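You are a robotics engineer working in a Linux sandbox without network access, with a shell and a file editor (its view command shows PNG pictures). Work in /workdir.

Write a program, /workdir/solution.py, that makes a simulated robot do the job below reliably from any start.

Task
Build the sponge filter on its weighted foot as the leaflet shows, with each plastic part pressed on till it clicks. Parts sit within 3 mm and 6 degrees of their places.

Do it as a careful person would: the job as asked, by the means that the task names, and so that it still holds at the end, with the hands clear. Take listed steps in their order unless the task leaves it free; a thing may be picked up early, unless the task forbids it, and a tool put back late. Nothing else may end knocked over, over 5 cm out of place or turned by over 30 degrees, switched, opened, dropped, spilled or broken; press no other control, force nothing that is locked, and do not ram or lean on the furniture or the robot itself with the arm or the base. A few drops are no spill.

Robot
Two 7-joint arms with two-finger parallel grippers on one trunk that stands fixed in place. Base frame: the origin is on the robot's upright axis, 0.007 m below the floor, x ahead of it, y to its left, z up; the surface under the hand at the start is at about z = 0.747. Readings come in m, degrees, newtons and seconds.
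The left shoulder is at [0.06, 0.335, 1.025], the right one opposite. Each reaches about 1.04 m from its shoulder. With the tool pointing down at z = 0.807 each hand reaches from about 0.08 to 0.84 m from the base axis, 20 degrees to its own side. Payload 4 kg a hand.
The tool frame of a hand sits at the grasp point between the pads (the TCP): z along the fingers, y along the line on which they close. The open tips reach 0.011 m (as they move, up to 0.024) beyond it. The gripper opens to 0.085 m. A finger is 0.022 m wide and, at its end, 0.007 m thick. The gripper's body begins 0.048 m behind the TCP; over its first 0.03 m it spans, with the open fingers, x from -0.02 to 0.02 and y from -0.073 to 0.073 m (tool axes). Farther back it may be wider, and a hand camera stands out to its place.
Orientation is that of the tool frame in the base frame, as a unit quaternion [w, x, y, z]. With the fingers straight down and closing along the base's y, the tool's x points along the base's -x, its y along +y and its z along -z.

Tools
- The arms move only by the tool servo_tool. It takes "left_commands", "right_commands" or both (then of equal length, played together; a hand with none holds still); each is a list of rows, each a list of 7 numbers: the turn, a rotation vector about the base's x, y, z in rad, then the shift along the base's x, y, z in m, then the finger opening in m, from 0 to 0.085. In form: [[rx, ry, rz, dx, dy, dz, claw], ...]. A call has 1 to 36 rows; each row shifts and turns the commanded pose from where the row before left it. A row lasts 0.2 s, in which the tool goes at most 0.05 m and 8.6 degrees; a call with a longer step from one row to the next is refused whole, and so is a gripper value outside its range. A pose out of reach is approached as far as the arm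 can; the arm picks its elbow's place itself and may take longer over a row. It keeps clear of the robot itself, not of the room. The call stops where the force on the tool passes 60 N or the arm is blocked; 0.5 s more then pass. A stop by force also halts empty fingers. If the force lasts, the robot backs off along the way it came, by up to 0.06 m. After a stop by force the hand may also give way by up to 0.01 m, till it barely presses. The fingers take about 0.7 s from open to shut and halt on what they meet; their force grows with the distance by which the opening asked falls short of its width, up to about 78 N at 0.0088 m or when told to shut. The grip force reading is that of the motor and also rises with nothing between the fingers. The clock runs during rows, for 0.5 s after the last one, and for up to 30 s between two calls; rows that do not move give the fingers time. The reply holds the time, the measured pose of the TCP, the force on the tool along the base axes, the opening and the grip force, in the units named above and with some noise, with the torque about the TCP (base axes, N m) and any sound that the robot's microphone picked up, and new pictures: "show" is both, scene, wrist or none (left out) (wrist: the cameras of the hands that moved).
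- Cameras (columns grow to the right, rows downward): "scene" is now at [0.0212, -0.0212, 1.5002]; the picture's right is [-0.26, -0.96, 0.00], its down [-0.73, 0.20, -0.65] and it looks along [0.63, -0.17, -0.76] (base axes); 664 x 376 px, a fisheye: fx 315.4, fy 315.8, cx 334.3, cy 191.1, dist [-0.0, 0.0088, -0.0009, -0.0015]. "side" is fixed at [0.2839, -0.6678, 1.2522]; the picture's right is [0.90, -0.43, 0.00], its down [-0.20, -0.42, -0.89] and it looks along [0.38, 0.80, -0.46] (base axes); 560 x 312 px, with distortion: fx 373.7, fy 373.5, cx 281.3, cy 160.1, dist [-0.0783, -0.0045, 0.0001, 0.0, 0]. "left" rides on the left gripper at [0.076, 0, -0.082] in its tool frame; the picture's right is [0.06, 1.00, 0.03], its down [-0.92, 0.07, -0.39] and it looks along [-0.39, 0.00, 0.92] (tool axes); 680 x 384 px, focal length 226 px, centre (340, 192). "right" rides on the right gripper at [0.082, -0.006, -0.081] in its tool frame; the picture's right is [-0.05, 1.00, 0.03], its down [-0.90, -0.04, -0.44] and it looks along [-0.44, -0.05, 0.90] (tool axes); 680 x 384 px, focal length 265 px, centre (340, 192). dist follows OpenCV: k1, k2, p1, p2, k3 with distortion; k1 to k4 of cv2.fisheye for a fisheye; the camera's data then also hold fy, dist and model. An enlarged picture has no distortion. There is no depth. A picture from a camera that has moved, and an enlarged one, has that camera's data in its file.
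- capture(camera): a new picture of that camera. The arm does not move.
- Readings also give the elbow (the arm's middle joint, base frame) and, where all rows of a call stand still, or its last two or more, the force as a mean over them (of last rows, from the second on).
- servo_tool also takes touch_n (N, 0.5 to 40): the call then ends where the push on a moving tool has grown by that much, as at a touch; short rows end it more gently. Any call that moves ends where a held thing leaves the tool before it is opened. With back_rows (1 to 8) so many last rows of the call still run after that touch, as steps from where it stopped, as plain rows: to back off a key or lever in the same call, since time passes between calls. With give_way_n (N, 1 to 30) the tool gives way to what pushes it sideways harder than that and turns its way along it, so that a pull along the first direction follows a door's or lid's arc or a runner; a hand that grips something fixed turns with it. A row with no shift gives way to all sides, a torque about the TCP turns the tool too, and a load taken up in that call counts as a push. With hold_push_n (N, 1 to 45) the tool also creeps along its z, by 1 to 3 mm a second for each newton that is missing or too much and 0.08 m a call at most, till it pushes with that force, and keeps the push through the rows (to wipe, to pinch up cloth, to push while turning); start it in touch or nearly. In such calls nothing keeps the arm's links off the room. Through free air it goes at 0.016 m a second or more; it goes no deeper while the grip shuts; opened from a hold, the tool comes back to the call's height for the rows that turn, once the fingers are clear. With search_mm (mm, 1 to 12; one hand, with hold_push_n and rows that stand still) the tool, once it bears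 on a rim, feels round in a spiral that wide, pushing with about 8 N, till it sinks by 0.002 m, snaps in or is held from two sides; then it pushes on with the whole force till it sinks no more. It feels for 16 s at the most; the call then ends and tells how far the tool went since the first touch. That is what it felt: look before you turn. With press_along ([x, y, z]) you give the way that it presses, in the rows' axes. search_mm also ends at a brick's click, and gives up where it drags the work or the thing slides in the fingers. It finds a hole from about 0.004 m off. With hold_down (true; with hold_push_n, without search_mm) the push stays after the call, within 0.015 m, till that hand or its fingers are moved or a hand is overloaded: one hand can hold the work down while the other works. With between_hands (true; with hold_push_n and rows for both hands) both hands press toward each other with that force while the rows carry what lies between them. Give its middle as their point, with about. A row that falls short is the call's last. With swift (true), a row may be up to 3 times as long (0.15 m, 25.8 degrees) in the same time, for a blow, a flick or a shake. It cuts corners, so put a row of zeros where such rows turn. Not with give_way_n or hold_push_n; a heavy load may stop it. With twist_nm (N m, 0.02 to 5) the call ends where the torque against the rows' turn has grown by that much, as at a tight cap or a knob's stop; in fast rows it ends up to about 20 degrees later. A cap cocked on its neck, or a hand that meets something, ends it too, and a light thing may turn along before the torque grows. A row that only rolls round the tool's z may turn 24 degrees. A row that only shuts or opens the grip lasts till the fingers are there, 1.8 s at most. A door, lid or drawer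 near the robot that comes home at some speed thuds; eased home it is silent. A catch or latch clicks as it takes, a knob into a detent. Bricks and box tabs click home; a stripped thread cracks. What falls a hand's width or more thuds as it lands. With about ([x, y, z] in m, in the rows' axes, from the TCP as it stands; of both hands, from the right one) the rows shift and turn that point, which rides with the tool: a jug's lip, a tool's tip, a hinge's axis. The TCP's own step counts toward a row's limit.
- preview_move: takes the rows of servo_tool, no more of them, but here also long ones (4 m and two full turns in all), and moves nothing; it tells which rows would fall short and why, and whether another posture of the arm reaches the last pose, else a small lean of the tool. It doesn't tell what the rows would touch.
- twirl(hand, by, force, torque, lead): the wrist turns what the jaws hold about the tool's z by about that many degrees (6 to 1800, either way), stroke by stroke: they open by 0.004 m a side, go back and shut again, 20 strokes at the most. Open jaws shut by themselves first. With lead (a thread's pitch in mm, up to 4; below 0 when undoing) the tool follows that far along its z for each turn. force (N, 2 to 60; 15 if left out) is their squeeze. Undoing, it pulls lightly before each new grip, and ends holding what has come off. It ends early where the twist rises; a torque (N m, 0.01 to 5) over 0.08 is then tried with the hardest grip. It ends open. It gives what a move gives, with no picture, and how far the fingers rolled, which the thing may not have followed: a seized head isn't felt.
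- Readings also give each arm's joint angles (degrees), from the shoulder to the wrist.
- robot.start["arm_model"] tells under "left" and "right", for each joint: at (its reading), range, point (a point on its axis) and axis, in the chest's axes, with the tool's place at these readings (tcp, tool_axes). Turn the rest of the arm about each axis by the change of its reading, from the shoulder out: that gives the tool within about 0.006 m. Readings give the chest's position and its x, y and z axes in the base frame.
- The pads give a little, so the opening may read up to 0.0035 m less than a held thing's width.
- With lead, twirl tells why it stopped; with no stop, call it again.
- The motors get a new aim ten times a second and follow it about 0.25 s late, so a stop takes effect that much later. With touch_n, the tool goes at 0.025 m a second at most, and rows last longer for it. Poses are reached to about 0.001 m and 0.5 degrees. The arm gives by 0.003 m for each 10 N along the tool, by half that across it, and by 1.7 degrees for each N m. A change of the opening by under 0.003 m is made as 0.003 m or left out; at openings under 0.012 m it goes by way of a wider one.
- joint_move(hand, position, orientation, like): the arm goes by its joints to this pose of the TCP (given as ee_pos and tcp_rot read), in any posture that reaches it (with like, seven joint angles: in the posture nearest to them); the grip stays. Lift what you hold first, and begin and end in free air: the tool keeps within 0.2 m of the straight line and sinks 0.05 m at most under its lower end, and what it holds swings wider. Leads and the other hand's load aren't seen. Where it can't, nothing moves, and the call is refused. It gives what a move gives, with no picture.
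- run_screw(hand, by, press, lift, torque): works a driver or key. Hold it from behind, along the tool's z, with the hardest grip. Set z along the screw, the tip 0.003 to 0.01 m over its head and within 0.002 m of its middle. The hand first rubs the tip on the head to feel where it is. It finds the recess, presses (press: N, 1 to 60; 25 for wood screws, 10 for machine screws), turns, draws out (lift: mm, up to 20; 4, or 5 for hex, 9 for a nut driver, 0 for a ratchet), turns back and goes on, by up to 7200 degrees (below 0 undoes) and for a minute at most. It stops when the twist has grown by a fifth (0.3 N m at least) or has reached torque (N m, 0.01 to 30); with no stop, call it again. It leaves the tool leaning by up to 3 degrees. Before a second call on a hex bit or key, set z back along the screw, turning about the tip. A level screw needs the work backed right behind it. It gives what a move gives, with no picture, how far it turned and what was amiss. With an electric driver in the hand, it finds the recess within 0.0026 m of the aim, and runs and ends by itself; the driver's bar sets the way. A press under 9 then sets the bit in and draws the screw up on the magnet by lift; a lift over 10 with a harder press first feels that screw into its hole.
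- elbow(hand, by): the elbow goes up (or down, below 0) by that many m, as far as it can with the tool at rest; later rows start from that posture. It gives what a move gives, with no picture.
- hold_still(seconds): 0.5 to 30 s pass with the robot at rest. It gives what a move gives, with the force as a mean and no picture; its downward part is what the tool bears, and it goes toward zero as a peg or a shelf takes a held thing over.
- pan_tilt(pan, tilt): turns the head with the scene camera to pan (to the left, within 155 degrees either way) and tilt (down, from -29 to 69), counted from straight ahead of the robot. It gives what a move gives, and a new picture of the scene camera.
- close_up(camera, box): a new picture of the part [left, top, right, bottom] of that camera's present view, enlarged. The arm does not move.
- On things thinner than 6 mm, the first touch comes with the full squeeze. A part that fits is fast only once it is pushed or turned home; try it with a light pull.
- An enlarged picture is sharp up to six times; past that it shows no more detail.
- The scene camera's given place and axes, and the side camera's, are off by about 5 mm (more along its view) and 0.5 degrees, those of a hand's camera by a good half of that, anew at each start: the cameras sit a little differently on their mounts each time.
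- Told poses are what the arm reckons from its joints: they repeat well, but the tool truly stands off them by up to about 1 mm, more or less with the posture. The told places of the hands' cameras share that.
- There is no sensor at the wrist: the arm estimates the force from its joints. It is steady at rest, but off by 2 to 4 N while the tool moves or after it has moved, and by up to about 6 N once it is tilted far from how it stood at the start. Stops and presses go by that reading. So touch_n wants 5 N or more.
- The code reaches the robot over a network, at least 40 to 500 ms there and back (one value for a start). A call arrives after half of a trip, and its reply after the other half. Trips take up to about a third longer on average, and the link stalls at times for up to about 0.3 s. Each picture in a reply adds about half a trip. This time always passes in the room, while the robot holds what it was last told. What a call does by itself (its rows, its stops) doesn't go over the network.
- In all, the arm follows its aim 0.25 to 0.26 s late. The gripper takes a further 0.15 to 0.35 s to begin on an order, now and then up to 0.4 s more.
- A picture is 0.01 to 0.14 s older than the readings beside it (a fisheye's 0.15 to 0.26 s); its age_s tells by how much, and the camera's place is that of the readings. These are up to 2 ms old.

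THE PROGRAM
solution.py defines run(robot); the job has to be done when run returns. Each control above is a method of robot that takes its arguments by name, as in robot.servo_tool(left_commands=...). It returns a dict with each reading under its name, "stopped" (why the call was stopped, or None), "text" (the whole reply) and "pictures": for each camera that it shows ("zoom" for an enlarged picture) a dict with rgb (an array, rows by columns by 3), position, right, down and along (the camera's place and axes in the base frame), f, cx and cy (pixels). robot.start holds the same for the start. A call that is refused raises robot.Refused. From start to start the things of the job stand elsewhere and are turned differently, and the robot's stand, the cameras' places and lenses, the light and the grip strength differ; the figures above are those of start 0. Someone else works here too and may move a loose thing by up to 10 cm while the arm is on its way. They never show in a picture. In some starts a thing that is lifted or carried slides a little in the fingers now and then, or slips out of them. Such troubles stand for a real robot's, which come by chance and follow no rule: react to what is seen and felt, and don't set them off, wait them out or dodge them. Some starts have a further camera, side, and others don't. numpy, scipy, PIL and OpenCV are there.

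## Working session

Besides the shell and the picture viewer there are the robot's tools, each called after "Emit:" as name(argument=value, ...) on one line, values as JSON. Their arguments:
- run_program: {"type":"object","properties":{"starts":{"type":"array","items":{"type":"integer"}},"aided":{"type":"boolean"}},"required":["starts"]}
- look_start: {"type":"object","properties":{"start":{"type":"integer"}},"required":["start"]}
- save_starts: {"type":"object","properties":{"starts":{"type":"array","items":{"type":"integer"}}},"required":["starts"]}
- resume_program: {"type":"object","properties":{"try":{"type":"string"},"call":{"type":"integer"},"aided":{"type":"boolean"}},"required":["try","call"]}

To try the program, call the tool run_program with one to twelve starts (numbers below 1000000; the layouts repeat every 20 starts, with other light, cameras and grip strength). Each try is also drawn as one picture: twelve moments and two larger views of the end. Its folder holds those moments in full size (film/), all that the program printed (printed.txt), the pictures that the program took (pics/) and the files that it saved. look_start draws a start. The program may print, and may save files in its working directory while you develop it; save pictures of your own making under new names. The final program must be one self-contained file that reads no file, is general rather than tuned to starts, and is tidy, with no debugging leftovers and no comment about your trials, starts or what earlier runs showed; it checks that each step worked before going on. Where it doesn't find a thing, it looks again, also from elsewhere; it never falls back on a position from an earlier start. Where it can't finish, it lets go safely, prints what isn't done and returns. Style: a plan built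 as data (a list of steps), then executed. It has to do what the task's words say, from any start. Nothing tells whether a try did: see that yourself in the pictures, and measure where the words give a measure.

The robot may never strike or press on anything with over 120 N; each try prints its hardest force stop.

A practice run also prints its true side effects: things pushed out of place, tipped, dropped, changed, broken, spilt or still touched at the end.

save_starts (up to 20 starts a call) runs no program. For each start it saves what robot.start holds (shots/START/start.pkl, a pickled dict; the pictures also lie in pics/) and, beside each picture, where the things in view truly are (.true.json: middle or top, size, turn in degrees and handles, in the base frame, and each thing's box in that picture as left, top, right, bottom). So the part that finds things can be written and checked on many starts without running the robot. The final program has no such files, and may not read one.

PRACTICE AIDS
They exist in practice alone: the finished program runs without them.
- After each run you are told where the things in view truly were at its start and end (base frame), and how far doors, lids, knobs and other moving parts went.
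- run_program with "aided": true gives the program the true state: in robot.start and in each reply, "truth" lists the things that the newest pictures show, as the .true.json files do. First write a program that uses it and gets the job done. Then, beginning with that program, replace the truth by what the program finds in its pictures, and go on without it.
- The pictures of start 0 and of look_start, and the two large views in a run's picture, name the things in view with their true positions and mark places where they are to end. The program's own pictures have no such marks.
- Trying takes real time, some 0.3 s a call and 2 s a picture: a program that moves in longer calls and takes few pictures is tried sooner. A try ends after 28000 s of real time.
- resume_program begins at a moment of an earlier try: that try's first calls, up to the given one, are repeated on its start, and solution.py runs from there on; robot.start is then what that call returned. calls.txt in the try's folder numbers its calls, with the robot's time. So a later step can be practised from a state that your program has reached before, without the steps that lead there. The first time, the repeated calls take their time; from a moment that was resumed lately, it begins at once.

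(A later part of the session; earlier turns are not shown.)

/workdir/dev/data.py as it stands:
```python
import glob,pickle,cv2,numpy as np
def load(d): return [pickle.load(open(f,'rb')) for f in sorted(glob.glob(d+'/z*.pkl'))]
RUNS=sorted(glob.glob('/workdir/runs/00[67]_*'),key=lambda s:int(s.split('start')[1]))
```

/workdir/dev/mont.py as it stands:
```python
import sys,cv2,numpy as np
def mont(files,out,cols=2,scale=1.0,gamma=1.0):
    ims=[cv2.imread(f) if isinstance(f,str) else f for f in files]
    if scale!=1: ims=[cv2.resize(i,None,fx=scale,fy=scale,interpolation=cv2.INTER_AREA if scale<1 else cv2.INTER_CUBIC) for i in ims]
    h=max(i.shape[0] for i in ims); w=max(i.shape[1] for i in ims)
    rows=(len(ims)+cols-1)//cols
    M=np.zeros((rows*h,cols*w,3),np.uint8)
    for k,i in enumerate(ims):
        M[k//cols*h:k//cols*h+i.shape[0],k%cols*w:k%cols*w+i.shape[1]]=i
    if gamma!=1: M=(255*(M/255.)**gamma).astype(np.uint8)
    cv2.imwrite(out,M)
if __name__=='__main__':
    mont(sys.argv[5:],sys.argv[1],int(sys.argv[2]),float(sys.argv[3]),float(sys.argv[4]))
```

```bash
cd /workdir && dev/L 028_start30 ' pr | pegs |calib' | head -70; dev/L 028_start20 ' pr | pegs |calib' | head -70
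```

```text
#### 028_start30
 3.2 jm left [524. 7. 1079.] [12. 15. -12. 98. -34. 39. 110.] 
 6.4 jm left [520. 300. 1080.] [9. -6. 1. 132. -82. -7. 77.] 
 13.4 jm right [470. -520. 1036.] [37. 10. 48. 113. 34. 44. -121.] 
 17.2 jm right [520. -300. 1080.] [41. -8. 29. 133. 95. 12. -99.] 
 26.4 jm left [360. 440. 1050.] [-19. -12. 1. 120. 0. 52. 0.] 
 32.4 jm right [360. -440. 1050.] [13. -14. 25. 120. 11. 53. -12.] 
 32.4 map foot:.79/.52 spon:1.10/.96 spon:1.01/.51 ring:.62/.27 core:1.16/.56 cap:.92/.37 spou:.68/.49 tube:.85/.41 ston:.41/.37 inle:.69/.30 boar:.98/.96 boar:.97/.45 5.2s d001
 42.9 jm right [640. -119. 1025.] [29. 19. 10. 110. -35. 2. 12.] 
 46.3 jm right [624. -23. 831.] [45. 52. -6. 100. -81. -50. 35.] 
 51.3 jm right [761. -27. 931.] [24. 51. 1. 103. -2. -50. 2.] 
 56.1 jm right [645. -121. 831.] [4. 50. 7. 106. 77. -50. -31.] 
 56.1 measured weighted foot 0.38 NONE 0.2s d002
 60.0 jm left [577. 146. 1003.] [12. 14. -8. 121. -49. -1. 14.] 
 63.4 jm left [463. 105. 843.] [46. 39. -16. 121. -96. -54. 27.] 
 69.0 jm left [670. 158. 910.] [16. 43. -3. 126. -8. -56. 11.] 
 74.1 jm left [502. 227. 826.] [-15. 46. 7. 130. 80. -59. -6.] 
 74.1 measured weighted foot 0.10 NONE 0.2s d003
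 78.5 jm right [510. -199. 934.] [31. 13. 16. 134. 17. -7. -20.] 
 83.4 jm left [487. 239. 930.] [8. 11. -3. 139. 13. -10. -9.] 
 85.7 jm left [504. 72. 930.] [27. 18. -2. 126. 16. -5. -13.] 
 88.2 jm right [519. -409. 934.] [6. 13. 17. 134. 16. -7. -19.] 
 91.5 jm left [515. 442. 948.] [-16. 12. -1. 122. -5. 16. 7.] 
 94.5 jm right [678. -199. 916.] [19. 32. 8. 115. 6. -18. -10.] 
 97.8 jm left [654. 237. 907.] [7. 31. -1. 121. 5. -22. -2.] 
 100.0 jm left [667. 71. 907.] [22. 36. -1. 110. 5. -16. -3.] 
 102.9 jm right [685. -409. 916.] [-0. 32. 8. 116. 6. -18. -10.] 
 105.8 jm left [650. 437. 907.] [-12. 31. -1. 121. 5. -23. -2.] 
 109.3 jm right [390. -205. 976.] [16. -6. 2. 135. -19. 23. 31.] 
 113.5 jm left [377. 253. 978.] [2. -9. 2. 137. -30. 28. 53.] 
 117.0 jm left [393. 63. 948.] [36. 7. -1. 129. -6. 14. 9.] 
 120.6 jm right [405. -411. 976.] [-9. -6. 2. 135. 8. 21. -12.] 
 124.0 jm left [359. 451. 978.] [-13. -11. 19. 138. -21. 26. 43.] 
 124.0 SETBACK the weighted foot is not to be found
 130.9 jm left [520. 300. 1080.] [9. -6. 1. 132. -82. -7. 77.] 
 138.9 jm right [520. -300. 1080.] [9. -6. 1. 132. -82. -7. 77.] 
 147.6 jm left [360. 440. 1050.] [-19. -12. 1. 120. 0. 52. 0.] 
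 152.5 jm right [360. -440. 1050.] [-19. -12. 1. 120. 0. 52. 0.] 
 152.5 map foot:.80/.53 spon:1.10/.94 spon:1.01/.38 ring:.61/.30 core:1.16/.56 cap:.92/.38 spou:.67/.51 tube:.85/.42 ston:.41/.38 inle:.68/.32 boar:.98/.96 boar:.97/.44 4.0s d004
 161.6 jm right [656. -165. 1016.] [13. 20. -2. 110. -40. 1. 18.] OFF 9
 164.8 jm right [624. -24. 831.] [44. 52. -6. 100. -81. -50. 35.] 
 169.9 jm right [763. -28. 932.] [24. 51. 1. 103. -2. -50. 2.] 
 174.6 jm right [646. -121. 831.] [4. 50. 7. 106. 77. -50. -31.] 
 174.6 measured weighted foot 0.46 err[-2. -1.2 3.2] tilt 1.9/0 0.2s d005
 178.4 jm right [652. -429. 1007.] [0. 19. 10. 113. 41. 1. -18.] 
 181.7 jm right [360. -440. 1050.] [-2. -13. 14. 120. 5. 52. -6.] 
 181.7 ===== slotted core
 181.7 follow True [691.6 -52.1 746.2] 0.0s 
 181.7 map spon:1.09/.91 spon:1.07/.50 ring:.62/.30 core:1.13/.55 cap:.91/.43 spou:.68/.48 tube:.85/.40 ston:.42/.37 inle:.70/.47 boar:1.02/1.00 boar:.99/.47 3.9s d006
 190.8 jm right [605. -262. 1003.] [13. 13. 6. 120. -39. 2. 10.] 
 194.1 jm right [591. -294. 878.] [30. 40. 0. 120. -83. -49. 26.] 
 199.2 jm right [718. -365. 953.] [1. 39. 5. 122. -1. -52. 1.] 
 204.1 jm right [569. -391. 878.] [-28. 38. 8. 124. 80. -55. -23.] 
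 204.1 measured slotted core 0.60 err[0.5 -0.3 -1.1] tilt 0.0/0 0.7s d007
 204.1 measured board 0.71 err[-1. -0.8 -0.3] tilt 0.0/0 0.9s d008
 204.1 measured sponge cap 0.71 err[-0.4 0.6 -0.4] tilt 0.1/0 0.7s 
 204.1 measured air inlet 0.60 err[0.4 1.9 2.9] tilt 73.2/90 2.0s 
 204.1 measured lift tube 0.65 err[1.5 1. -2.2] tilt 89.5/90 1.1s 
 204.1 GRASP slotted core left cost 0.3 w 22/36 in tool [-66.6 -0. 27.7] pick tilt 75 roll 0 place tilt 75 hd -45 2.0s 9
 215.2 jm right [547. -562. 998.] [-15. 13. 11. 122. 42. -1. -14.] 
 218.6 jm right [360. -440. 1050.] [-2. -13. 14. 120. 5. 52. -6.] 
 223.5 jm left [734. 188. 1028.] [11. 27. -2. 95. 14. 10. -7.] 
 226.3 jm left [644. -346. 892.] [41. 66. -5. 70. 27. -32. -14.] 
 226.3 again 0.60 [-1.9 -0.9 -2.] err[-1.4 -1.2 1.2] tilt 0.6/0 d010
 230.6 again 0.63 [0.2 0.5 -0.6] err[-1.2 -0.7 0.7] tilt 0.1/0 d011
 234.7 check gap 21.6 of 21.6 asked 16.6 F 20
 236.5 jm left [663. -196. 880.] [31. 60. -6. 92. 23. -48. -6.] 
 238.7 jm left [685. -45. 880.] [22. 56. 0. 106. 27. -59. -8.] 
 242.8 jm right [712. -456. 1009.] [-7. 26. 9. 108. 45. -13. -13.] 
 246.9 jm right [633. -161. 831.] [-10. 64. 6. 96. 86. -78. -20.] 
#### 028_start20
 3.3 jm left [480. 61. 1097.] [6. 4. -13. 108. -38. 38. 114.] 
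 6.3 jm left [520. 300. 1080.] [9. -6. 1. 132. -82. -7. 77.] 
 13.3 jm right [496. -85. 1011.] [-9. 16. -30. 107. -24. 36. 111.] 
 16.9 jm right [520. -300. 1080.] [9. -6. 1. 132. -82. -7. 78.] 
 26.9 jm left [360. 440. 1050.] [-19. -12. 1. 119. 0. 52. 0.] 
 31.9 jm right [360. -440. 1050.] [-19. -12. 1. 120. 0. 52. 0.] 
 31.9 map foot:.96/.38 spon:1.18/1.17 spon:1.16/.61 ring:1.02/.98 core:1.18/.69 cap:.44/.39 spou:.75/.43 tube:.92/.44 ston:1.08/.42 inle:.96/.63 boar:1.03/1.02 boar:.98/.98 4.7s d001
 42.4 jm left [647. 151. 1006.] [14. 21. -3. 111. -40. 1. 17.] 
 45.8 jm left [597. 2. 820.] [48. 53. -6. 102. -80. -51. 32.] 
 51.0 jm left [746. 8. 915.] [26. 52. 1. 104. -1. -51. 1.] 
 55.8 jm left [636. 118. 820.] [3. 51. 7. 106. 78. -52. -29.] 
 55.8 measured weighted foot 0.79 err[-0.7 -0.2 -0.3] tilt 0.1/0 0.2s d002
 59.7 jm left [652. 428. 1001.] [0. 19. 10. 113. 41. 1. -17.] 
 63.2 jm left [360. 440. 1050.] [-2. -13. 14. 120. 5. 52. -6.] 
 63.2 ===== slotted core
 63.2 follow True [698.3 24.8 746.7] 0.0s 
 63.2 map spon:1.21/1.18 spon:1.15/.62 ring:1.09/1.04 core:1.18/.64 cap:.92/.43 spou:.76/.56 tube:.91/.91 ston:1.08/.40 inle:.96/.57 boar:1.00/.99 boar:.99/.79 4.3s d003
 73.2 jm right [649. -216. 1033.] [8. 16. -3. 113. -42. 1. 19.] 
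 76.5 jm right [639. -140. 878.] [35. 44. -7. 106. -84. -51. 38.] 
 78.6 jm right [639. -140. 928.] [34. 38. -8. 105. -91. -51. 48.] 
 81.9 jm right [667. -192. 855.] [11. 37. -3. 106. -90. -2. 91.] 
 85.2 jm right [651. -248. 928.] [-14. 37. 0. 108. -89. 46. 135.] 
 86.5 jm right [651. -248. 878.] [-14. 43. 0. 109. -96. 47. 145.] 
 86.5 measured slotted core 0.66 err[-0.7 -0.4 -0.6] tilt 0.2/0 0.7s d004
 86.5 measured board 0.68 err[-1.3 -0.9 -4.8] tilt 0.0/0 0.9s d005
 86.5 measured lift tube 0.60 err[-0.6 -0.9 -1.2] tilt 91.1/90 1.1s 
 86.5 measured sponge cap 0.60 err[0.2 0.3 -1.8] tilt 0.9/0 1.9s 
 86.5 measured outlet spout 0.66 err[-7.5 1.4 -1.2] tilt 111.4/114 6.2s 
 86.5 measured air stone 0.64 err[0. -0. -0.7] tilt 0.1/0 1.2s 
 86.5 GRASP slotted core right cost 0.5 w 22/36 in tool [-58.9 -0. 40.3] pick tilt 65 roll -0 place tilt 65 hd 50 0.9s 6
 103.7 jm right [570. -248. 946.] [-17. 28. 0. 122. -91. 48. 142.] 
 107.6 jm right [483. -295. 813.] [-28. 34. -25. 126. -41. 9. 87.] 
 109.8 jm right [540. -287. 840.] [-34. 37. -38. 128. -17. -10. 60.] 
 112.0 jm right [599. -217. 946.] [-40. 40. -51. 131. 8. -30. 32.] 
 114.9 jm right [627. -187. 946.] [9. 33. -9. 133. -8. -51. 8.] 
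 116.3 jm right [707. -187. 896.] [3. 45. -14. 119. -7. -49. 13.] 
 116.3 again 0.63 [0.8 0.1 -0.4] err[0.1 -0.3 -0.7] tilt 1.1/0 d007
 121.0 again 0.58 [0.5 0. -0.] err[0.6 -0.3 -0.7] tilt 1.7/0 d008
 125.6 check gap 21.6 of 21.6 asked 16.6 F 36
 127.6 jm right [699. -85. 879.] [9. 48. -7. 114. 18. -47. -1.] 
 129.8 jm right [691. 16. 879.] [12. 51. -6. 102. 46. -41. -17.] 
 133.5 jm left [525. 520. 1144.] [-12. -6. 7. 124. 60. 5. -49.] 
 137.1 jm left [487. 303. 1050.] [-22. 0. 1. 127. 114. -42. -92.] 
 141.9 jm left [615. 166. 828.] [-14. 63. 0. 105. 83. -73. -13.] 
 141.9 follow True [698.3 24.8 746.7] 0.0s 
 145.9 jm left [588. 107. 828.] [6. 63. 1. 130. 33. -87. 7.] 
 149.7 jm left [561. 47. 812.] [40. 67. -5. 130. -27. -92. -4.] 
 149.7 follow True [698.3 24.8 746.7] 0.0s 
 149.7 held 0.64 sup [75. 69.] d [-0.3 -0.3 -0.3] [-0.6 0.5 -0.] rel [-0.5 0.2 63.3] TRUE[-1. 0. 63.] 1  views 58/76 -61/34 -11/34 d009
 155.4 SETBACK the left hand finds no clear way
 161.5 jm left [588. 107. 828.] [10. 63. 6. 131. 33. -89. 3.] 
 164.6 jm left [615. 166. 828.] [-6. 63. 11. 105. 78. -82. -14.] 
 164.6 follow True [698.3 24.8 746.7] 0.0s 
 168.4 jm left [588. 106. 828.] [10. 63. 6. 131. 32. -89. 3.] 
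 172.2 jm left [561. 47. 812.] [40. 67. -5. 130. -27. -92. -4.] 
 172.2 follow True [698.3 24.8 746.7] 0.0s 
 172.2 held 0.64 sup [76. 70.] d [0.4 0.9 0.6] [0.7 -0.4 0.] rel [-1. 0.1 61.9] TRUE[-1. 0. 62.] 1  views 57/75 -61/34 -11/34 d010
 178.3 SETBACK the left hand finds no clear way
 184.5 jm left [588. 106. 828.] [10. 63. 6. 131. 32. -90. 3.] 
 187.6 jm left [615. 166. 828.] [-6. 63. 11. 105. 78. -82. -14.] 
 187.6 follow True [698.3 24.8 746.7] 0.0s 
 191.4 jm left [588. 107. 828.] [10. 63. 6. 131. 32. -90. 3.] 
 195.2 jm left [561. 47. 812.] [40. 67. -5. 130. -27. -92. -4.] 
 195.2 follow True [698.3 24.8 746.7] 0.0s 
 195.2 held 0.67 sup [75. 73.] d [0.1 0.8 0.5] [0.5 -0.4 0.] rel [0.8 -0.1 62.9] TRUE[1. 0. 63.] 1  views 59/75 -61/34 -11/34 d011
 201.4 SETBACK the left hand finds no clear way
 207.4 jm left [588. 106. 828.] [10. 63. 6. 131. 32. -89. 3.] 
 210.6 jm left [615. 166. 828.] [-6. 63. 11. 105. 78. -82. -14.] 
 210.6 follow True [698.3 24.8 746.7] 0.0s 
```

```bash
cd /workdir && ls runs/028_start30/d0* && python3 dev/mont.py v/a.png 2 0.7 1 runs/028_start30/d002* runs/028_start30/d003* runs/028_start30/d005* runs/028_start30/d012*
```

```text
runs/028_start30/d001_map.jpg
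runs/028_start30/d002_meas_weighted_foot.jpg
runs/028_start30/d003_meas_weighted_foot.jpg
runs/028_start30/d004_map.jpg
runs/028_start30/d005_meas_weighted_foot.jpg
runs/028_start30/d006_map.jpg
runs/028_start30/d007_meas_slotted_core.jpg
runs/028_start30/d008_meas_board.jpg
runs/028_start30/d009_scene.pkl
runs/028_start30/d010_again.jpg
runs/028_start30/d011_again.jpg
runs/028_start30/d012_follow.jpg
runs/028_start30/d013_follow.jpg
runs/028_start30/d014_follow.jpg
runs/028_start30/d015_follow.jpg
runs/028_start30/d016_at_slotted_core.jpg
runs/028_start30/d017_map.jpg
runs/028_start30/d018_meas_slotted_core.jpg
runs/028_start30/d019_meas_board.jpg
runs/028_start30/d020_scene.pkl
runs/028_start30/d021_again.jpg
runs/028_start30/d022_again.jpg
runs/028_start30/d023_at_slotted_core.jpg
runs/028_start30/d024_map.jpg
runs/028_start30/d025_meas_slotted_core.jpg
runs/028_start30/d026_meas_board.jpg
runs/028_start30/d027_scene.pkl
runs/028_start30/d028_again.jpg
runs/028_start30/d029_again.jpg
```

```bash
cd /workdir && python3 dev/mont.py v/a.png 2 0.7 1 runs/028_start30/d002* runs/028_start30/d005* runs/028_start30/d012* runs/028_start30/d016*; ls -la v/a.png
```

```text
-rw-r--r-- 1 agent agent 1053784 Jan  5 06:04 v/a.png
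```

View /workdir/v/a.png

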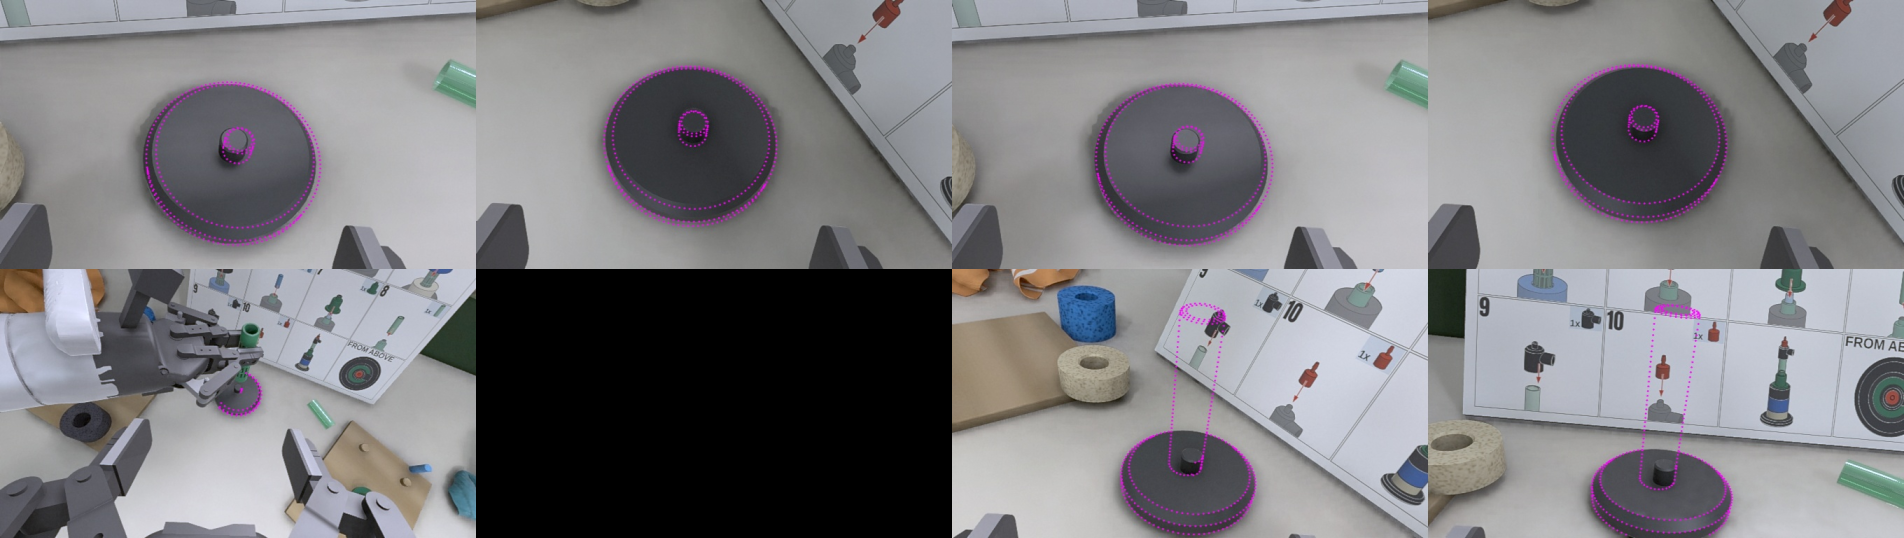

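```bash
cd /workdir && grep -H calib runs/028*/log.txt | cut -c6-; grep -H "measured weighted" runs/028*/log.txt | cut -c6-; cat dev/src/40_finding.py
```

```text
028_start20/log.txt:   6.3  calib left [-3.1  1.3  9.3] [-0.3 -0.3  0.3]
028_start20/log.txt:  16.9  calib right [-1.1 -3.4  1.2] [-0.3  0.3  0. ]
028_start21/log.txt:   7.1  calib left [ 2.5  2.1 -2.5] [ 0.1 -0.1 -0. ]
028_start21/log.txt:  17.6  calib right [ 2.5  0.1 -0.6] [-0.   0.1 -0.1]
028_start21/log.txt: 154.9  calib left [ 2.3  1.8 -2.4] [ 0.2 -0.2 -0.1]
028_start21/log.txt: 161.9  calib right [ 2.3 -0.  -0.9] [ 0.   0.1 -0.2]
028_start23/log.txt:   6.8  calib left [-1.6  2.9 -1.1] [ 0.3  0.  -0. ]
028_start23/log.txt:  17.0  calib right [-3.9 -0.9  8.2] [0.2 0.1 0.1]
028_start24/log.txt:   7.0  calib left [ 1.8  0.6 -1.3] [0.1 0.3 0.2]
028_start24/log.txt:  18.4  calib right [-1.   0.7  1.2] [-0.1 -0.3  0.1]
028_start26/log.txt:   6.2  calib left [1.2 2.9 1.5] [-0.3  0.3  0.2]
028_start26/log.txt:  17.0  calib right [-0.2 -0.6  0.6] [ 0.1 -0.2 -0.1]
028_start27/log.txt:   6.9  calib left [ 0.7  3.4 -1.3] [-0.  0. -0.]
028_start27/log.txt:  16.5  calib right [ 0.7 -0.2  0.1] [-0.2  0.1 -0.3]
028_start28/log.txt:   6.8  calib left [-2.   0.7  0.2] [-0.4 -0.3 -0.1]
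028_start28/log.txt:  18.0  calib right [ 0.7 -0.8 -0.7] [-0.1  0.1 -0.1]
028_start28/log.txt: 149.6  calib left [-1.9  0.5 -0.1] [-0.4 -0.1 -0.2]
028_start28/log.txt: 158.1  calib right [ 1.4 -0.7 -1.1] [-0.2  0.1 -0.1]
028_start30/log.txt:   6.4  calib left [0.1 5.4 5.1] [-0.   0.2 -0.1]
028_start30/log.txt:  17.2  calib right [-0.1  0.5  1.3] [0.1 0.2 0. ]
028_start30/log.txt: 130.9  calib left [-0.4  5.   5.5] [-0.1  0.3 -0.1]
028_start30/log.txt: 138.9  calib right [-0.2  0.8  1.6] [0.1 0.  0. ]
028_start31/log.txt:   6.9  calib left [-1.5  1.5  9. ] [0.1 0.1 0.1]
028_start31/log.txt:  19.6  calib right [-3.5  0.   2.1] [-0.2  0.1  0.2]
028_start33/log.txt:   6.1  calib left [ 2.1 -1.4 -3.1] [-0.1  0.1  0.1]
028_start33/log.txt:  17.0  calib right [-1.3 -1.6 -0.5] [-0.2  0.1  0. ]
028_start33/log.txt: 129.6  calib left [ 2.4 -1.3 -3.1] [-0.1  0.1  0. ]
028_start33/log.txt: 138.1  calib right [-1.  -1.6 -0.2] [-0.1 -0.   0.1]
028_start20/log.txt:  55.8  measured weighted foot 0.79 err[-0.7 -0.2 -0.3] tilt 0.1/0 0.2s d002
028_start21/log.txt:  54.8  measured weighted foot 0.26 NONE 0.2s d002
028_start21/log.txt:  74.4  measured weighted foot 0.20 NONE 0.2s d003
028_start21/log.txt:  94.5  measured weighted foot 0.13 NONE 0.2s d004
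028_start21/log.txt: 199.8  measured weighted foot 0.83 err[ 1.3 -0.3 -1.2] tilt 0.1/0 0.2s d006
028_start23/log.txt:  54.9  measured weighted foot 0.87 err[0.9 0.7 1.4] tilt 0.1/0 0.2s d002
028_start24/log.txt:  59.6  measured weighted foot 0.64 err[ 0.2 -0.7 -1.1] tilt 0.1/0 0.2s d002
028_start26/log.txt:  56.4  measured weighted foot 0.82 err[-0.1  1.8  0.8] tilt 0.0/0 0.2s d002
028_start27/log.txt:  53.6  measured weighted foot 0.84 err[ 0.1 -0.3  0.3] tilt 0.1/0 0.2s d002
028_start28/log.txt:  59.8  measured weighted foot 0.21 NONE 0.2s d002
028_start28/log.txt:  83.5  measured weighted foot 0.16 NONE 0.2s d003
028_start28/log.txt: 195.5  measured weighted foot 0.87 err[-0.4  0.5 -0.5] tilt 0.0/0 0.2s d005
028_start30/log.txt:  56.1  measured weighted foot 0.38 NONE 0.2s d002
028_start30/log.txt:  74.1  measured weighted foot 0.10 NONE 0.2s d003
028_start30/log.txt: 174.6  measured weighted foot 0.46 err[-2.  -1.2  3.2] tilt 1.9/0 0.2s d005
028_start31/log.txt:  66.1  measured weighted foot 0.78 err[-0.5  1.6  0.3] tilt 0.1/0 0.2s d002
028_start33/log.txt:  55.2  measured weighted foot 0.24 NONE 0.2s d002
028_start33/log.txt:  71.3  measured weighted foot 0.21 NONE 0.2s d003
028_start33/log.txt: 174.6  measured weighted foot 0.44 err[-0.1  0.7 -2.8] tilt 2.9/0 0.2s d005
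# ---------------------------------------------------------------- finding the things in pictures

WORK_AREA = (0.25, 1.1), (-0.85, 0.8)


@dataclass
class Sighting:
    """Where a thing seems to be from one eye, with the share of its picture that agrees."""

    score: float
    pose: Pose
    eye: np.ndarray

    def middle_when(self, thing, R, level):
        """The point of the line of sight at which the thing's middle is if it rests turned by R."""
        ray = self.pose @ thing.shape.middle - self.eye
        under = 0 if thing is FOOT or thing in BOARDS else BOARD_HEIGHT / 2
        return self.eye + ray * (level + under + thing.shape.rest_height(R) - self.eye[2]) / ray[2]


def peaks(response, least, share, radius, count):
    """The middles of the highest hills of a response, each cut off at this share of its height."""
    found = []
    while len(found) < count and response.max() > least:
        _, height, _, top = cv2.minMaxLoc(response)
        near = cv2.circle(np.zeros(response.shape, np.uint8), top, int(radius), 1, -1)
        hills = cv2.connectedComponents(near * (response > share * height))[1]
        hill = hills == hills[top[::-1]]
        response[grown(np.uint8(hill), 3) > 0] = 0
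        found.append(np.argwhere(hill).mean(0)[::-1])
    return found


class TableMap:
    """Close-ups from one place, joined to a picture of the table's plane at 1 mm a pixel and evened out in light."""

    def __init__(self, pictures, level):
        (near, far), (right, left) = WORK_AREA
        eye = pictures[0].camera.p
        chart = Picture(np.zeros((round((far - near) / MM), round((left - right) / MM), 3), np.float32),
                        Pose(np.c_[-Y, -X, -Z], eye), (eye[2] - level) / MM, np.array([left - eye[1], far - eye[0]]) / MM)
        self.chart, self.level = chart, level
        self.points = chart.on_level(np.dstack(np.meshgrid(*map(np.arange, chart.size))), level)
        total = np.full((*self.points.shape[:2], 1), 1e-6, np.float32)
        for picture in pictures:
            pixels = np.float32(picture.project(self.points))
            weight = replace(picture, image=depth_in(np.pad(np.ones(picture.size[::-1] - 2), 1)).clip(0, 40))
            weight = weight.sample(pixels)[..., None]
            chart.image += picture.sample(pixels) * weight
            total += weight
        chart.image /= total
        self.open = total[..., 0] >= 1
        for screen in pictures[0].screens:
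            self.cover(*screen)
        self.even_out()
        chart.image[total[..., 0] < 1] = 1

    def even_out(self):
        small = cv2.resize(self.chart.image * self.open[..., None], None, fx=0.125, fy=0.125, interpolation=cv2.INTER_AREA)
        light = np.ones_like(small)
        for sigma in (20, 12, 8):
            bare = (np.linalg.norm(tones(small / light) / (0.35, 0.09, 0.09), axis=2, keepdims=True) < 1).repeat(3, 2)
            light = (blurred(small * bare, sigma) + 0.01 * light) / (blurred(bare, sigma) + 0.01)
        self.chart.image /= cv2.resize(light, tuple(self.chart.size))

    def cover(self, shape, pose):
        self.open &= grown(self.chart.silhouette(shape, pose), 5) == 0

    def claim(self, thing, pose):
        """Take the pixels of this thing out of the search for others."""
        inside = grown(self.chart.silhouette(thing.shape, pose), 3) > 0
        self.open[inside] &= thing.colour(self.chart.image[inside]) < 0.2

    def colour_spots(self, thing):
        """Pixels round which the thing's colour gathers in about its size."""
        likeness = thing.colour(blurred(self.chart.image, 1)[::2, ::2]) * self.open[::2, ::2]
        size = thing.shape.radius / (2 * MM)
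        return peaks(blurred(likeness, 0.7 * size) - blurred(likeness, 2 * size), 0.06, 0.35, thing.shape.reach / MM, 4)

    def circle_spots(self, thing):
        """Pixels round which edges form a circle as wide as the thing."""
        maps = edge_maps(blurred(self.chart.image, 1)[::2, ::2])
        rim = np.round(circle(thing.shape.radius / (2 * MM), 0, 16)).astype(int)
        response = np.mean([np.roll(grown(maps[k % 8], 1), (-v, -u), (0, 1)) for k, (u, v, _) in enumerate(rim)], 0)
        return peaks(blurred(response, 0.7) * (depth_in(self.open) > 10)[::2, ::2], 0.3, 0.7, thing.shape.radius / MM, 2)

    def sightings(self, thing):
        """The thing tried in all its rests at its likely spots; the best come first."""
        spots = self.colour_spots(thing)
        if thing in (FOOT, *RINGS):
            spots += [spot for spot in self.circle_spots(thing) if all(np.linalg.norm(spot - s) > 8 for s in spots)]
        score = attrgetter("score")
        return sorted((max((self.sighting(thing, rest, 2 * spot) for rest in thing.rests), key=score) for spot in spots),
                      key=score, reverse=True)

    def sighting(self, thing, rest, pixel):
        shape, eye, turns = thing.shape, self.chart.camera.p, thing.turns(*rest, 3 if thing in BOARDS else 12)
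        rough = Sighting(0, shape.centred(turns[0], self.chart.on_level(pixel, self.level)), eye)
        step, slack = max(shape.reach / 40, 0.8 * MM), min(0.5 * shape.reach, 0.04)
        score, pose = search(shape, [self.chart], rough.middle_when(thing, turns[0], self.level), turns,
                             offsets_within((slack, slack, 0), step), thing.colour, step)[0]
        return Sighting(score * (1 if rest[0] == thing.rests[0][0] else 0.9), pose, eye)

    def bare_points(self):
        """Points of the table with nothing round them."""
        bare = np.linalg.norm(tones(blurred(self.chart.image, 2)) / (0.5, 0.1, 0.1), axis=2) < 1
        return self.points[::20, ::20][depth_in(np.pad((bare & self.open)[:-1], ((0, 1), (0, 0))))[::20, ::20] > 25]

    def clutter(self):
        """Points that cover all else of some size on the table, each thing taken for a heap."""
        odd = np.linalg.norm(tones(blurred(self.chart.image, 2)) / (1.1, 0.25, 0.25), axis=2) > 1
        heaps = grown(np.uint8(depth_in(odd & self.open) > 12), 12)
        heights = np.minimum(15 + 1.5 * depth_in(heaps), 110) * MM
        return (self.points + heights[..., None] * Z)[::6, ::6][heaps[::6, ::6] > 0]


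def colour_share(thing, pose, pictures):
    shares = [thing.colour(picture.sample(pixels)) for picture in pictures
              if len(pixels := picture.surface(thing.shape, pose))]
    return np.concatenate([[0.0], *shares]).mean()


def merit(thing, fit, pictures):
    """How well edges and colour bear a fit out, from 0 to 1."""
    return fit.support * (0.7 + 0.3 * colour_share(thing, fit.pose, pictures))


SURE = 0.4
ON_THE_LEVEL = {"shift": np.array([0.02, 0.02, 0.0001]), "swing": np.array([0.03, 0.03, 10])}


def best_poses(hits, count):
    return [pose for _, pose in sorted(hits, key=first, reverse=True)[:count]]


def best_fit(thing, guesses, pictures, **doubts):
    """Refine each of these poses: the merit and the pose of the best fit."""
    span = max(2 * MM, thing.shape.reach / 20)
    fits = [refine([Fit(thing.shape, pose, **doubts)], pictures, span)[0] for pose in guesses]
    return max(((merit(thing, fit, pictures), fit.pose) for fit in fits), key=first)


def measured_pose(thing, sighting, pictures, level):
    """The thing's pose in pictures from two places, or None if it isn't about where it was sighted."""
    slack, step, doubts = (0.035, 0.035, 0.02) if thing is FOOT else (0.018, 0.018, 0.012), 12, {}
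    if thing in BOARDS:
        slack, step, doubts = (0.02, 0.02, 0), 3, ON_THE_LEVEL
    offsets = offsets_within(slack, max(thing.shape.reach / 28, 0.8 * MM))
    hits, best = [], (0, None)
    for rests in (thing.rests, thing.leans):
        if rests and best[0] < 0.65:
            for turns in (thing.turns(*rest, step) for rest in rests):
                middle = sighting.middle_when(thing, turns[0], level)
                hits += search(thing.shape, pictures, middle, turns, offsets, thing.colour)[:2]
            best = best_fit(thing, best_poses(hits, 5), pictures, **doubts)
    if best[0] < SURE:
        return None
    return core_right_way_up(best[1], pictures) if thing is CORE else best[1]


def core_right_way_up(pose, pictures):
    """The core's slots come nearer to its lower end than to its upper one."""
    def slots_near_lower_end(pose):
        points = pose @ np.vstack([circle(10.8 * MM, z * MM, 90) for z in (14, 16, 18)])
        return sum(np.abs(np.diff(picture.sample(picture.project(points))[:, 1]))
                   @ picture.behind((CORE.shape, pose)).shows(points)[1:] for picture in pictures)

    if pose.z[2] > 0.9:
        return pose
    return max(pose, pose @ CORE.end_for_end, key=slots_near_lower_end)


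def find_pegs(board, pictures):
    """The poses of the pairs of pegs that stand on the board."""
    ends = [board @ Pose(turn(Z, angle)) for angle in (0, 180)]
    fits = [refine([Fit(PEGS, end, 2 * MM, 0.5)], pictures)[0] for end in ends]
    return [fit.pose for fit in fits if fit.support > 0.25]


def find_leaflet(picture, places):
    """The rough pose of the leaflet at one of these places, or None. It is known by its dark first and last drawings."""
    light = replace(picture, image=blurred(tones(picture.image)[..., 0], 4 * MM * picture.scale(places.mean(0))))
    ink = (PANELS[[0, -1], None] + offsets_within((0.025, 0, 0), 0.025) - 0.01 * Z).reshape(-1, 3)
    paper = (PANELS[1:-1, None] + grid((-0.034, 0.034), [0], (-0.015, 0.008))).reshape(-1, 3)
    hits = []
    for yaw in range(-126, -53, 3):
        R = turn(Z, yaw) @ turn(X, -LEAFLET_LEAN)
        dark, white = (light.sample(picture.project(places[:, None] + probes @ R.T)) for probes in (ink, paper))
        scores = white.mean(1) - 2 * white.std(1) - dark.mean(1) - dark.std(1)
        hits.append((scores.max(), Pose(R, places[scores.argmax()])))
    score, pose = max(hits, key=first)
    return pose if score > 0.4 else None


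def fitted_leaflet(picture, rough):
    turns = [turn(Z, yaw) @ rough.R for yaw in range(-12, 13)]
    hits = search(LEAFLET, [picture], rough @ LEAFLET.middle, turns, offsets_within((0.03, 0.03, 0), 2 * MM), pixel=2.5 * MM)
    return refine([Fit(LEAFLET, hits[0][1], **ON_THE_LEVEL)], [picture], 4 * MM)[0].pose


def read_ring_order(picture, leaflet):
    """The rings in the order of the panels that bring them in, each drawn in the middle of its panel."""
    drawn = {CERAMIC: (-0.5, 0.1, -0.2), COARSE: (-1.1, -0.8, 0.6), FINE: (-1.4, 0, 0)}

    def tone(panel, aside):
        patch = PANELS[panel - 1] + aside * X + offsets_within((0.01, 0, 0.006), 2 * MM)
        return np.median(tones(picture.sample(picture.project(leaflet @ patch))), 0)

    seen = np.array([tone(panel, 0) - tone(panel, -0.036) for panel in RING_PANELS])
    return min(itertools.permutations(RINGS), key=lambda order: ((seen - [drawn[part] for part in order]) ** 2).sum())
```

```bash
cd /workdir && cat dev/src/20_vision.py
```

```text
# ---------------------------------------------------------------- pictures and model fitting

EDGE_CONTRAST = 0.035


@dataclass
class Picture:
    """A picture in which the table is about (1, 1, 1).

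    Screens are (shape, pose) of what may be in the way; doubt is how far off the camera's place may be.
    """

    image: np.ndarray
    camera: Pose
    f: float
    centre: np.ndarray
    screens: tuple = ()
    doubt: float = 0.01 * MM
    fisheye: list = None

    @property
    def size(self):
        return np.array(self.image.shape[1::-1])

    def behind(self, *screens):
        return replace(self, screens=(*self.screens, *screens))

    def shifted(self, by):
        """The picture as if the camera, and all that is in its way, stood elsewhere."""
        return replace(self, camera=self.camera.shifted(by), screens=[(shape, pose.shifted(by)) for shape, pose in self.screens])

    def project(self, points):
        q = (points - self.camera.p) @ self.camera.R
        flat = q[..., :2] / np.maximum(q[..., 2:], 0.005)
        if self.fisheye is not None:
            angle = np.arctan(np.linalg.norm(flat, axis=-1, keepdims=True))
            flat = unit(flat) * angle * np.polyval([*self.fisheye[::-1], 1], angle ** 2)
        return self.f * flat + self.centre

    def ray(self, pixels):
        q = (np.asarray(pixels) - self.centre) / self.f
        return q @ self.camera.R[:, :2].T + self.camera.z

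    def on_level(self, pixels, z):
        ray = self.ray(pixels)
        return self.camera.p + ray * (z - self.camera.p[2]) / ray[..., 2:]

    def scale(self, point):
        """Pixels to a metre at this point."""
        return self.f / ((point - self.camera.p) @ self.camera.z)

    def firmness(self, point):
        """The inverse covariance of the camera's place, which is least sure along the view of this point."""
        ray = unit(point - self.camera.p)
        return (np.eye(3) - 0.9 * np.outer(ray, ray)) / self.doubt ** 2

    def shows(self, points):
        pixels = self.project(points)
        seen = ((pixels > 3) & (pixels < self.size - 4)).all(1)
        for shape, pose in self.screens:
            seen &= ~shape.hides(pose, self.camera.p, points)
        return seen

    def sample(self, pixels):
        u, v = np.atleast_2d(*np.moveaxis(pixels.astype(np.float32), -1, 0))
        colours = cv2.remap(self.image, u, v, cv2.INTER_LINEAR, borderMode=cv2.BORDER_REPLICATE)
        return colours.reshape(pixels.shape[:-1] + self.image.shape[2:])

    def window(self, point, half, pixel):
        """The square of this half width round a point, resampled to this pixel size (both in m)."""
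        shrink = pixel * self.scale(point)
        count = int(2 * half / pixel) | 1
        corner = self.project(point) - shrink * (count // 2)
        image = cv2.GaussianBlur(self.image, (0, 0), 0.4 * shrink) if shrink > 1.3 else self.image
        image = cv2.warpAffine(image, np.c_[shrink * np.eye(2), corner], (count, count),
                               flags=cv2.INTER_LINEAR | cv2.WARP_INVERSE_MAP, borderMode=cv2.BORDER_REPLICATE)
        return replace(self, image=image, f=self.f / shrink, centre=(self.centre - corner) / shrink)

    def silhouette(self, shape, pose):
        mask = np.zeros(self.image.shape[:2], np.uint8)
        for hull in shape.hulls:
            pixels = np.round(np.clip(self.project(pose @ hull), -2e4, 2e4) * 16).astype(np.int32)
            cv2.fillConvexPoly(mask, cv2.convexHull(pixels), 1, shift=4)
        return mask

    def outline(self, shape, pose, step):
        """The points of the shape's visible edges, their pixels and the edges' normals in the picture."""
        points, tangents = shape.edges(pose, self.camera.p, step)
        seen = self.shows(points)
        points, tangents = points[seen], tangents[seen]
        pixels = self.project(points)
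        along = unit(self.project(points + 0.1 * MM * tangents) - pixels)
        return points, pixels, np.c_[-along[:, 1], along[:, 0]]

    def surface(self, shape, pose):
        """Pixels spread over what can be seen of the shape."""
        points = pose @ thinned(shape.skin, 701)
        return self.project(points[self.behind((shape, pose)).shows(points)])

    def nearest_edges(self, pixels, normals, span):
        """For each pixel, the offset along its normal to the likeliest edge within the span, and how sure that is."""
        offsets = np.arange(-np.ceil(span) - 2, np.ceil(span) + 2.1, 0.5)
        line = pixels[:, None] + offsets[:, None] * normals[:, None]
        along = np.c_[normals[:, 1], -normals[:, 0]][:, None]
        colours = np.mean([self.sample(line + k * along) for k in (-2, -1, 0, 1, 2)], 0)
        slope = np.linalg.norm(colours[:, 3:] - colours[:, :-3], axis=2)
        contrast = (slope / (np.linalg.norm(colours[:, 3:] + colours[:, :-3], axis=2) / 2 + 0.3))[:, 1:-1]
        before, here, after = slope[:, :-2], slope[:, 1:-1], slope[:, 2:]
        place = (offsets[1:-4] + 0.75) + 0.25 * (after - before) / np.maximum(2 * here - before - after, 1e-6)
        sure = contrast ** 2 / (contrast ** 2 + EDGE_CONTRAST ** 2) * (here >= before) * (here > after)
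        place = np.where(sure > 0, place, 0)
        best = np.arange(len(pixels)), (sure * contrast ** 0.3 * np.exp(-(place / span) ** 2)).argmax(1)
        return place[best], sure[best]


@dataclass
class Fit:
    """A shape at a pose that may be off by shift (m) along and by swing (degrees) about these axes.

    Once it is refined, support is the share of its edges that the pictures show.
    """

    shape: Shape
    pose: Pose
    shift: object = 0.02
    swing: object = 30
    axes: np.ndarray = field(default_factory=lambda: np.eye(3))
    support: float = 0.0

    @property
    def middle(self):
        return self.pose @ self.shape.middle

    @property
    def firmness(self):
        frame = np.kron(np.eye(2), self.axes)
        return frame / np.r_[np.radians(self.swing) * np.ones(3), self.shift * np.ones(3)] ** 2 @ frame.T


def refine(guesses, pictures, span=2 * MM):
    """Fit the guesses to the edges in the pictures, which may each slide by about their doubt."""
    fits = [replace(guess) for guess in guesses]
    prior = block_diag(*(fit.firmness for fit in fits), *(picture.firmness(fits[0].middle) for picture in pictures))
    state = np.zeros(len(prior))
    for share in (1, 1, 0.7, 0.5, 0.35, 0.25, 0, 0, 0):
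        normal, right = prior.copy(), -prior @ state
        for i, fit in enumerate(fits):
            met = [[0.0] * 3]
            for k, picture in enumerate(pictures):
                columns = np.r_[6 * i + np.arange(6), 6 * len(fits) + 3 * k + np.arange(3)]
                slide = state[columns[6:]]
                others = [(other.shape, other.pose.shifted(slide)) for other in fits if other is not fit]
                scale = picture.scale(fit.middle)
                points, pixels, normals = picture.behind(*others).outline(fit.shape, fit.pose.shifted(slide), 5 / scale)
                if len(points) < 8:
                    continue
                reach = max(share * span * scale, 2.5)
                offsets, sure = picture.nearest_edges(pixels, normals, reach)
                lean = ((pixels - picture.centre) * normals).sum(1) / picture.f
                pull = (np.c_[normals, -lean] @ picture.camera.R.T) * picture.scale(points)[:, None]
                rows = np.c_[np.cross(points - fit.middle, pull), pull, pull]
                weights = sure / (1 + (2.5 * offsets / reach) ** 2) ** 2 / reach ** 2
                normal[np.ix_(columns, columns)] += rows.T @ (rows * weights[:, None])
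                right[columns] += rows.T @ (offsets * weights)
                met.append(sure * np.exp(-(offsets / max(1.2, 0.25 * MM * scale)) ** 2))
            fit.support = np.concatenate(met).mean()
        change = np.linalg.solve(normal, right)
        state += change
        for fit, (swing, shift) in zip(fits, change[:6 * len(fits)].reshape(-1, 2, 3)):
            fit.pose = fit.pose.turned(cv2.Rodrigues(swing)[0], fit.middle).shifted(shift)
    return fits


def blurred(image, sigma):
    return cv2.GaussianBlur(np.float32(image), (0, 0), sigma)


def grown(mask, pixels):
    return cv2.dilate(mask, cv2.getStructuringElement(cv2.MORPH_ELLIPSE, (2 * pixels + 1,) * 2))


def depth_in(mask):
    """How far each pixel lies inside the mask."""
    return cv2.distanceTransform(np.uint8(mask), cv2.DIST_L2, 5)


def edge_maps(image):
    """For each of eight directions of the normal, how much each pixel looks like such an edge."""
    image = blurred(image, 0.6)
    gx, gy = cv2.Sobel(image, -1, 1, 0, scale=1 / 8), cv2.Sobel(image, -1, 0, 1, scale=1 / 8)
    xx, xy, yy = (gx * gx).sum(2), (gx * gy).sum(2), (gy * gy).sum(2)
    power = xx + yy + 1e-9
    sure = power / (power + (EDGE_CONTRAST * (np.linalg.norm(image, axis=2) + 0.3)) ** 2)
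    angles = np.arange(8) * np.pi / 8
    return [blurred(sure * ((c * c * xx + 2 * c * s * xy + s * s * yy) / power) ** 4, 0.7)
            for c, s in zip(np.cos(angles), np.sin(angles))]


class Matcher:
    """Scores a shape in one picture for small offsets of its middle, by edges and by colour."""

    def __init__(self, shape, picture, middle, offsets, colour, pixel):
        self.shape, self.whole, self.middle, self.colour, self.pixel = shape, picture, middle, colour, pixel
        shifts = (picture.project(middle + offsets) - picture.project(middle)) / (pixel * picture.scale(middle))
        shifts = shifts.clip(-70, 70)
        self.slack = int(np.abs(shifts).max()) + 1
        self.shifts = tuple(np.round(shifts).astype(int).T[::-1] + self.slack)
        stretch = np.linalg.norm(picture.ray(picture.project(middle)))
        self.view = picture.window(middle, 1.3 * stretch * shape.reach + (self.slack + 7) * pixel, pixel)
        maps = edge_maps(self.view.image) + ([np.float32(colour(self.view.image))] if colour else [])
        self.maps = np.lib.stride_tricks.sliding_window_view(np.array(maps), (2 * self.slack + 1,) * 2, (1, 2))

    def mean(self, channels, pixels):
        u, v = np.clip(np.round(pixels).astype(int) - self.slack, 0, self.maps.shape[1] - 1).T
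        return self.maps[channels, v, u].sum(0) / (len(pixels) + 3)

    def colour_in(self, mask):
        pixels = thinned(np.argwhere(mask)[:, ::-1], 97)
        points = self.view.camera.p + self.view.ray(pixels) * self.view.f / self.view.scale(self.middle)
        return self.mean(8, pixels[self.whole.shows(points)])

    def scores(self, R):
        pose = self.shape.centred(R, self.middle)
        points, _, normals = self.whole.outline(self.shape, pose, 2.5 * self.pixel)
        channels = np.round(np.arctan2(normals[:, 1], normals[:, 0]) * 8 / np.pi).astype(int) % 8
        score = self.mean(channels, self.view.project(points))
        if self.colour:
            mask = self.view.silhouette(self.shape, pose)
            score = score + 0.6 * (self.colour_in(mask) - self.colour_in(grown(mask, 4) - grown(mask, 1)))
        return grown(score, round(self.whole.doubt / self.pixel))[self.shifts]


def search(shape, pictures, middle, turns, offsets, colour=None, pixel=None):
    """Try the shape in each of the turns with its middle at each of the offsets: (score, pose), the best first."""
    matchers = [Matcher(shape, picture, middle, offsets, colour, pixel or shape.reach / 28) for picture in pictures]
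    hits = []
    for R in turns:
        scores = np.mean([matcher.scores(R) for matcher in matchers], 0)
        hits.append((scores.max(), shape.centred(R, middle + offsets[scores == scores.max()].mean(0))))
    return sorted(hits, key=first, reverse=True)


def offsets_within(extents, step):
    return grid(*(spaced(-extent, extent, step) for extent in extents))


def tones(image):
    """Lightness, redness and blueness of each pixel, as logarithms; all three are 0 for the table."""
    r, g, b = np.moveaxis(np.log((image + 0.05) / 1.05), -1, 0)
    return np.stack([(r + g + b) / 3, r - g, b - g], -1)


def colour_within(lightness, redness, blueness):
    """A function that tells, from 0 to 1, how well pixels keep within these ranges of tones."""
    low, high = np.float32([lightness, redness, blueness]).T

    def likeness(image):
        seen = tones(image)
        beyond = np.maximum(low - seen, seen - high).clip(0) / np.float32([0.2, 0.06, 0.06])
        return np.exp(-(beyond ** 2).sum(-1))

    return likeness


def commonest_colour(colours):
    """The colour round which most of these colours lie."""
    spread = tones(colours / np.median(colours)) / (0.25, 0.05, 0.05)
    near = np.linalg.norm(thinned(spread, 150)[:, None] - spread, axis=2) < 1.5
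    return np.median(colours[near[near.sum(1).argmax()]], 0) + 1e-3
```

```bash
cd /workdir && cat dev/dv.py; ls dev; ls runs/028_start30/pics | head -50 | tr '\n' ' '; head -c 900 runs/028_start30/pics/$(ls runs/028_start30/pics | grep zoom.json | head -1); head -30 runs/028_start30/calls.txt | cut -c1-150
```

```text
import sys,glob,pickle,time; sys.path.insert(0,'/workdir/dev')
for f in sorted(glob.glob('/workdir/dev/src/*.py')): exec(compile(open(f).read(),f,'exec'))
from data import *; from mont import mont
np.set_printoptions(precision=2,suppress=True,linewidth=200)
def pic(p,fix=None,white=None):
    cam=Pose(Rotation.from_matrix(np.c_[p['right'],p['down'],p['along']]).as_matrix(),p['position'])
    if fix is not None:
        T=Pose(p['tcp'][1],p['tcp'][0]); cam=T@fix@T.inverse@cam
    return Picture((p['rgb']/(150. if white is None else white)).astype('f'),cam,p['f'],np.array((p['cx']-.5,p['cy']-.5)),fisheye=p.get('dist') if p.get('model')=='fisheye' else None)
def draw(P,items,k=2,half=None,step=None,gain=150,gam=0.7):
    im=cv2.resize((255*np.clip(P.image*gain/255,0,1)**gam).astype('uint8')[...,::-1],None,fx=k,fy=k,interpolation=cv2.INTER_CUBIC if k>=1 else cv2.INTER_AREA)
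    for s,pose in items:
        _,px,_=P.outline(s,pose,step or 5/k/P.scale(pose@s.middle))
        for u in px: cv2.circle(im,tuple(np.round(((u+.5)*k-.5)*16).astype(int)),10,(255,0,255),-1,cv2.LINE_AA,4)
    if half:
        s,pose=items[0]; c=P.project(pose@s.middle)*k
        im=cv2.getRectSubPix(im,(2*half,2*half),tuple(map(float,c)))
    return im
import os
if os.path.exists('/workdir/v/a.png'): os.remove('/workdir/v/a.png')

NAMES={'weighted filter foot':FOOT,**{p.name:p for p in PARTS[1:]}}
def balanced(F,Ps,level):
    pts=grid(spaced(.4,.8,.02),spaced(-.5,.4,.02),[level]); pts=pts[F.shows(pts)]
    F=replace(F,image=F.image/commonest_colour(F.sample(F.project(pts))))
    for P in Ps:
        uv=grid(np.arange(10,P.size[0]-10,12),np.arange(10,P.size[1]-10,12))
        P.image*=np.median(F.sample(F.project(P.camera.p+P.ray(uv)))/(P.sample(uv)+1e-3),0)
    return Ps
L
base.py
build.sh
col.pkl
data.py
debug.py
dv.py
e1.py
e2.py
e3.py
ed.py
fake.py
fix.pkl
mont.py
pads.py
poses.pkl
probe.py
probe_head.py
shapes.py
src
src_old
truth.py
truth.txt
tune.py
000_left.json 000_left.png 000_right.json 000_right.png 000_scene.json 000_scene.png 000_side.json 000_side.png 004_left.json 004_left.png 005_zoom.json 005_zoom.png 006_zoom.json 006_zoom.png 010_right.json 010_right.png 011_zoom.json 011_zoom.png 012_zoom.json 012_zoom.png 013_scene.json 013_scene.png 017_scene.json 017_scene.png 018_zoom.json 018_zoom.png 019_zoom.json 019_zoom.png 020_scene.json 020_scene.png 021_zoom.json 021_zoom.png 022_zoom.json 022_zoom.png 023_zoom.json 023_zoom.png 027_right.json 027_right.png 028_zoom.json 028_zoom.png 032_right.json 032_right.png 033_zoom.json 033_zoom.png 037_left.json 037_left.png 038_zoom.json 038_zoom.png 043_left.json 043_left.png {"position": [0.4973, 0.2932, 1.1869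], "right": [0.0583, -0.9969, 0.0544], "down": [-0.855, -0.078, -0.5127], "along": [0.5153, -0.0166, -0.8568], "f": 887.0, "cx": 887.5, "cy": -106.5, "age_s": 0.04}1 3.2 s joint_move
2 6.4 s joint_move
3 6.5 s capture
4 6.6 s close_up
5 6.7 s close_up
6 13.4 s joint_move
7 17.2 s joint_move
8 17.2 s capture
9 17.5 s close_up
10 17.6 s close_up
11 21.5 s pan_tilt
12 26.4 s joint_move
13 32.4 s joint_move
14 32.4 s capture
15 32.5 s close_up
16 33.1 s close_up
17 33.3 s capture
18 33.4 s close_up
19 33.5 s close_up
20 33.6 s close_up
21 42.9 s joint_move
22 46.3 s joint_move
23 46.3 s capture
24 46.4 s close_up
25 51.3 s joint_move
26 56.1 s joint_move
27 56.1 s capture
28 56.2 s close_up
29 60.0 s joint_move
30 63.4 s joint_move
```

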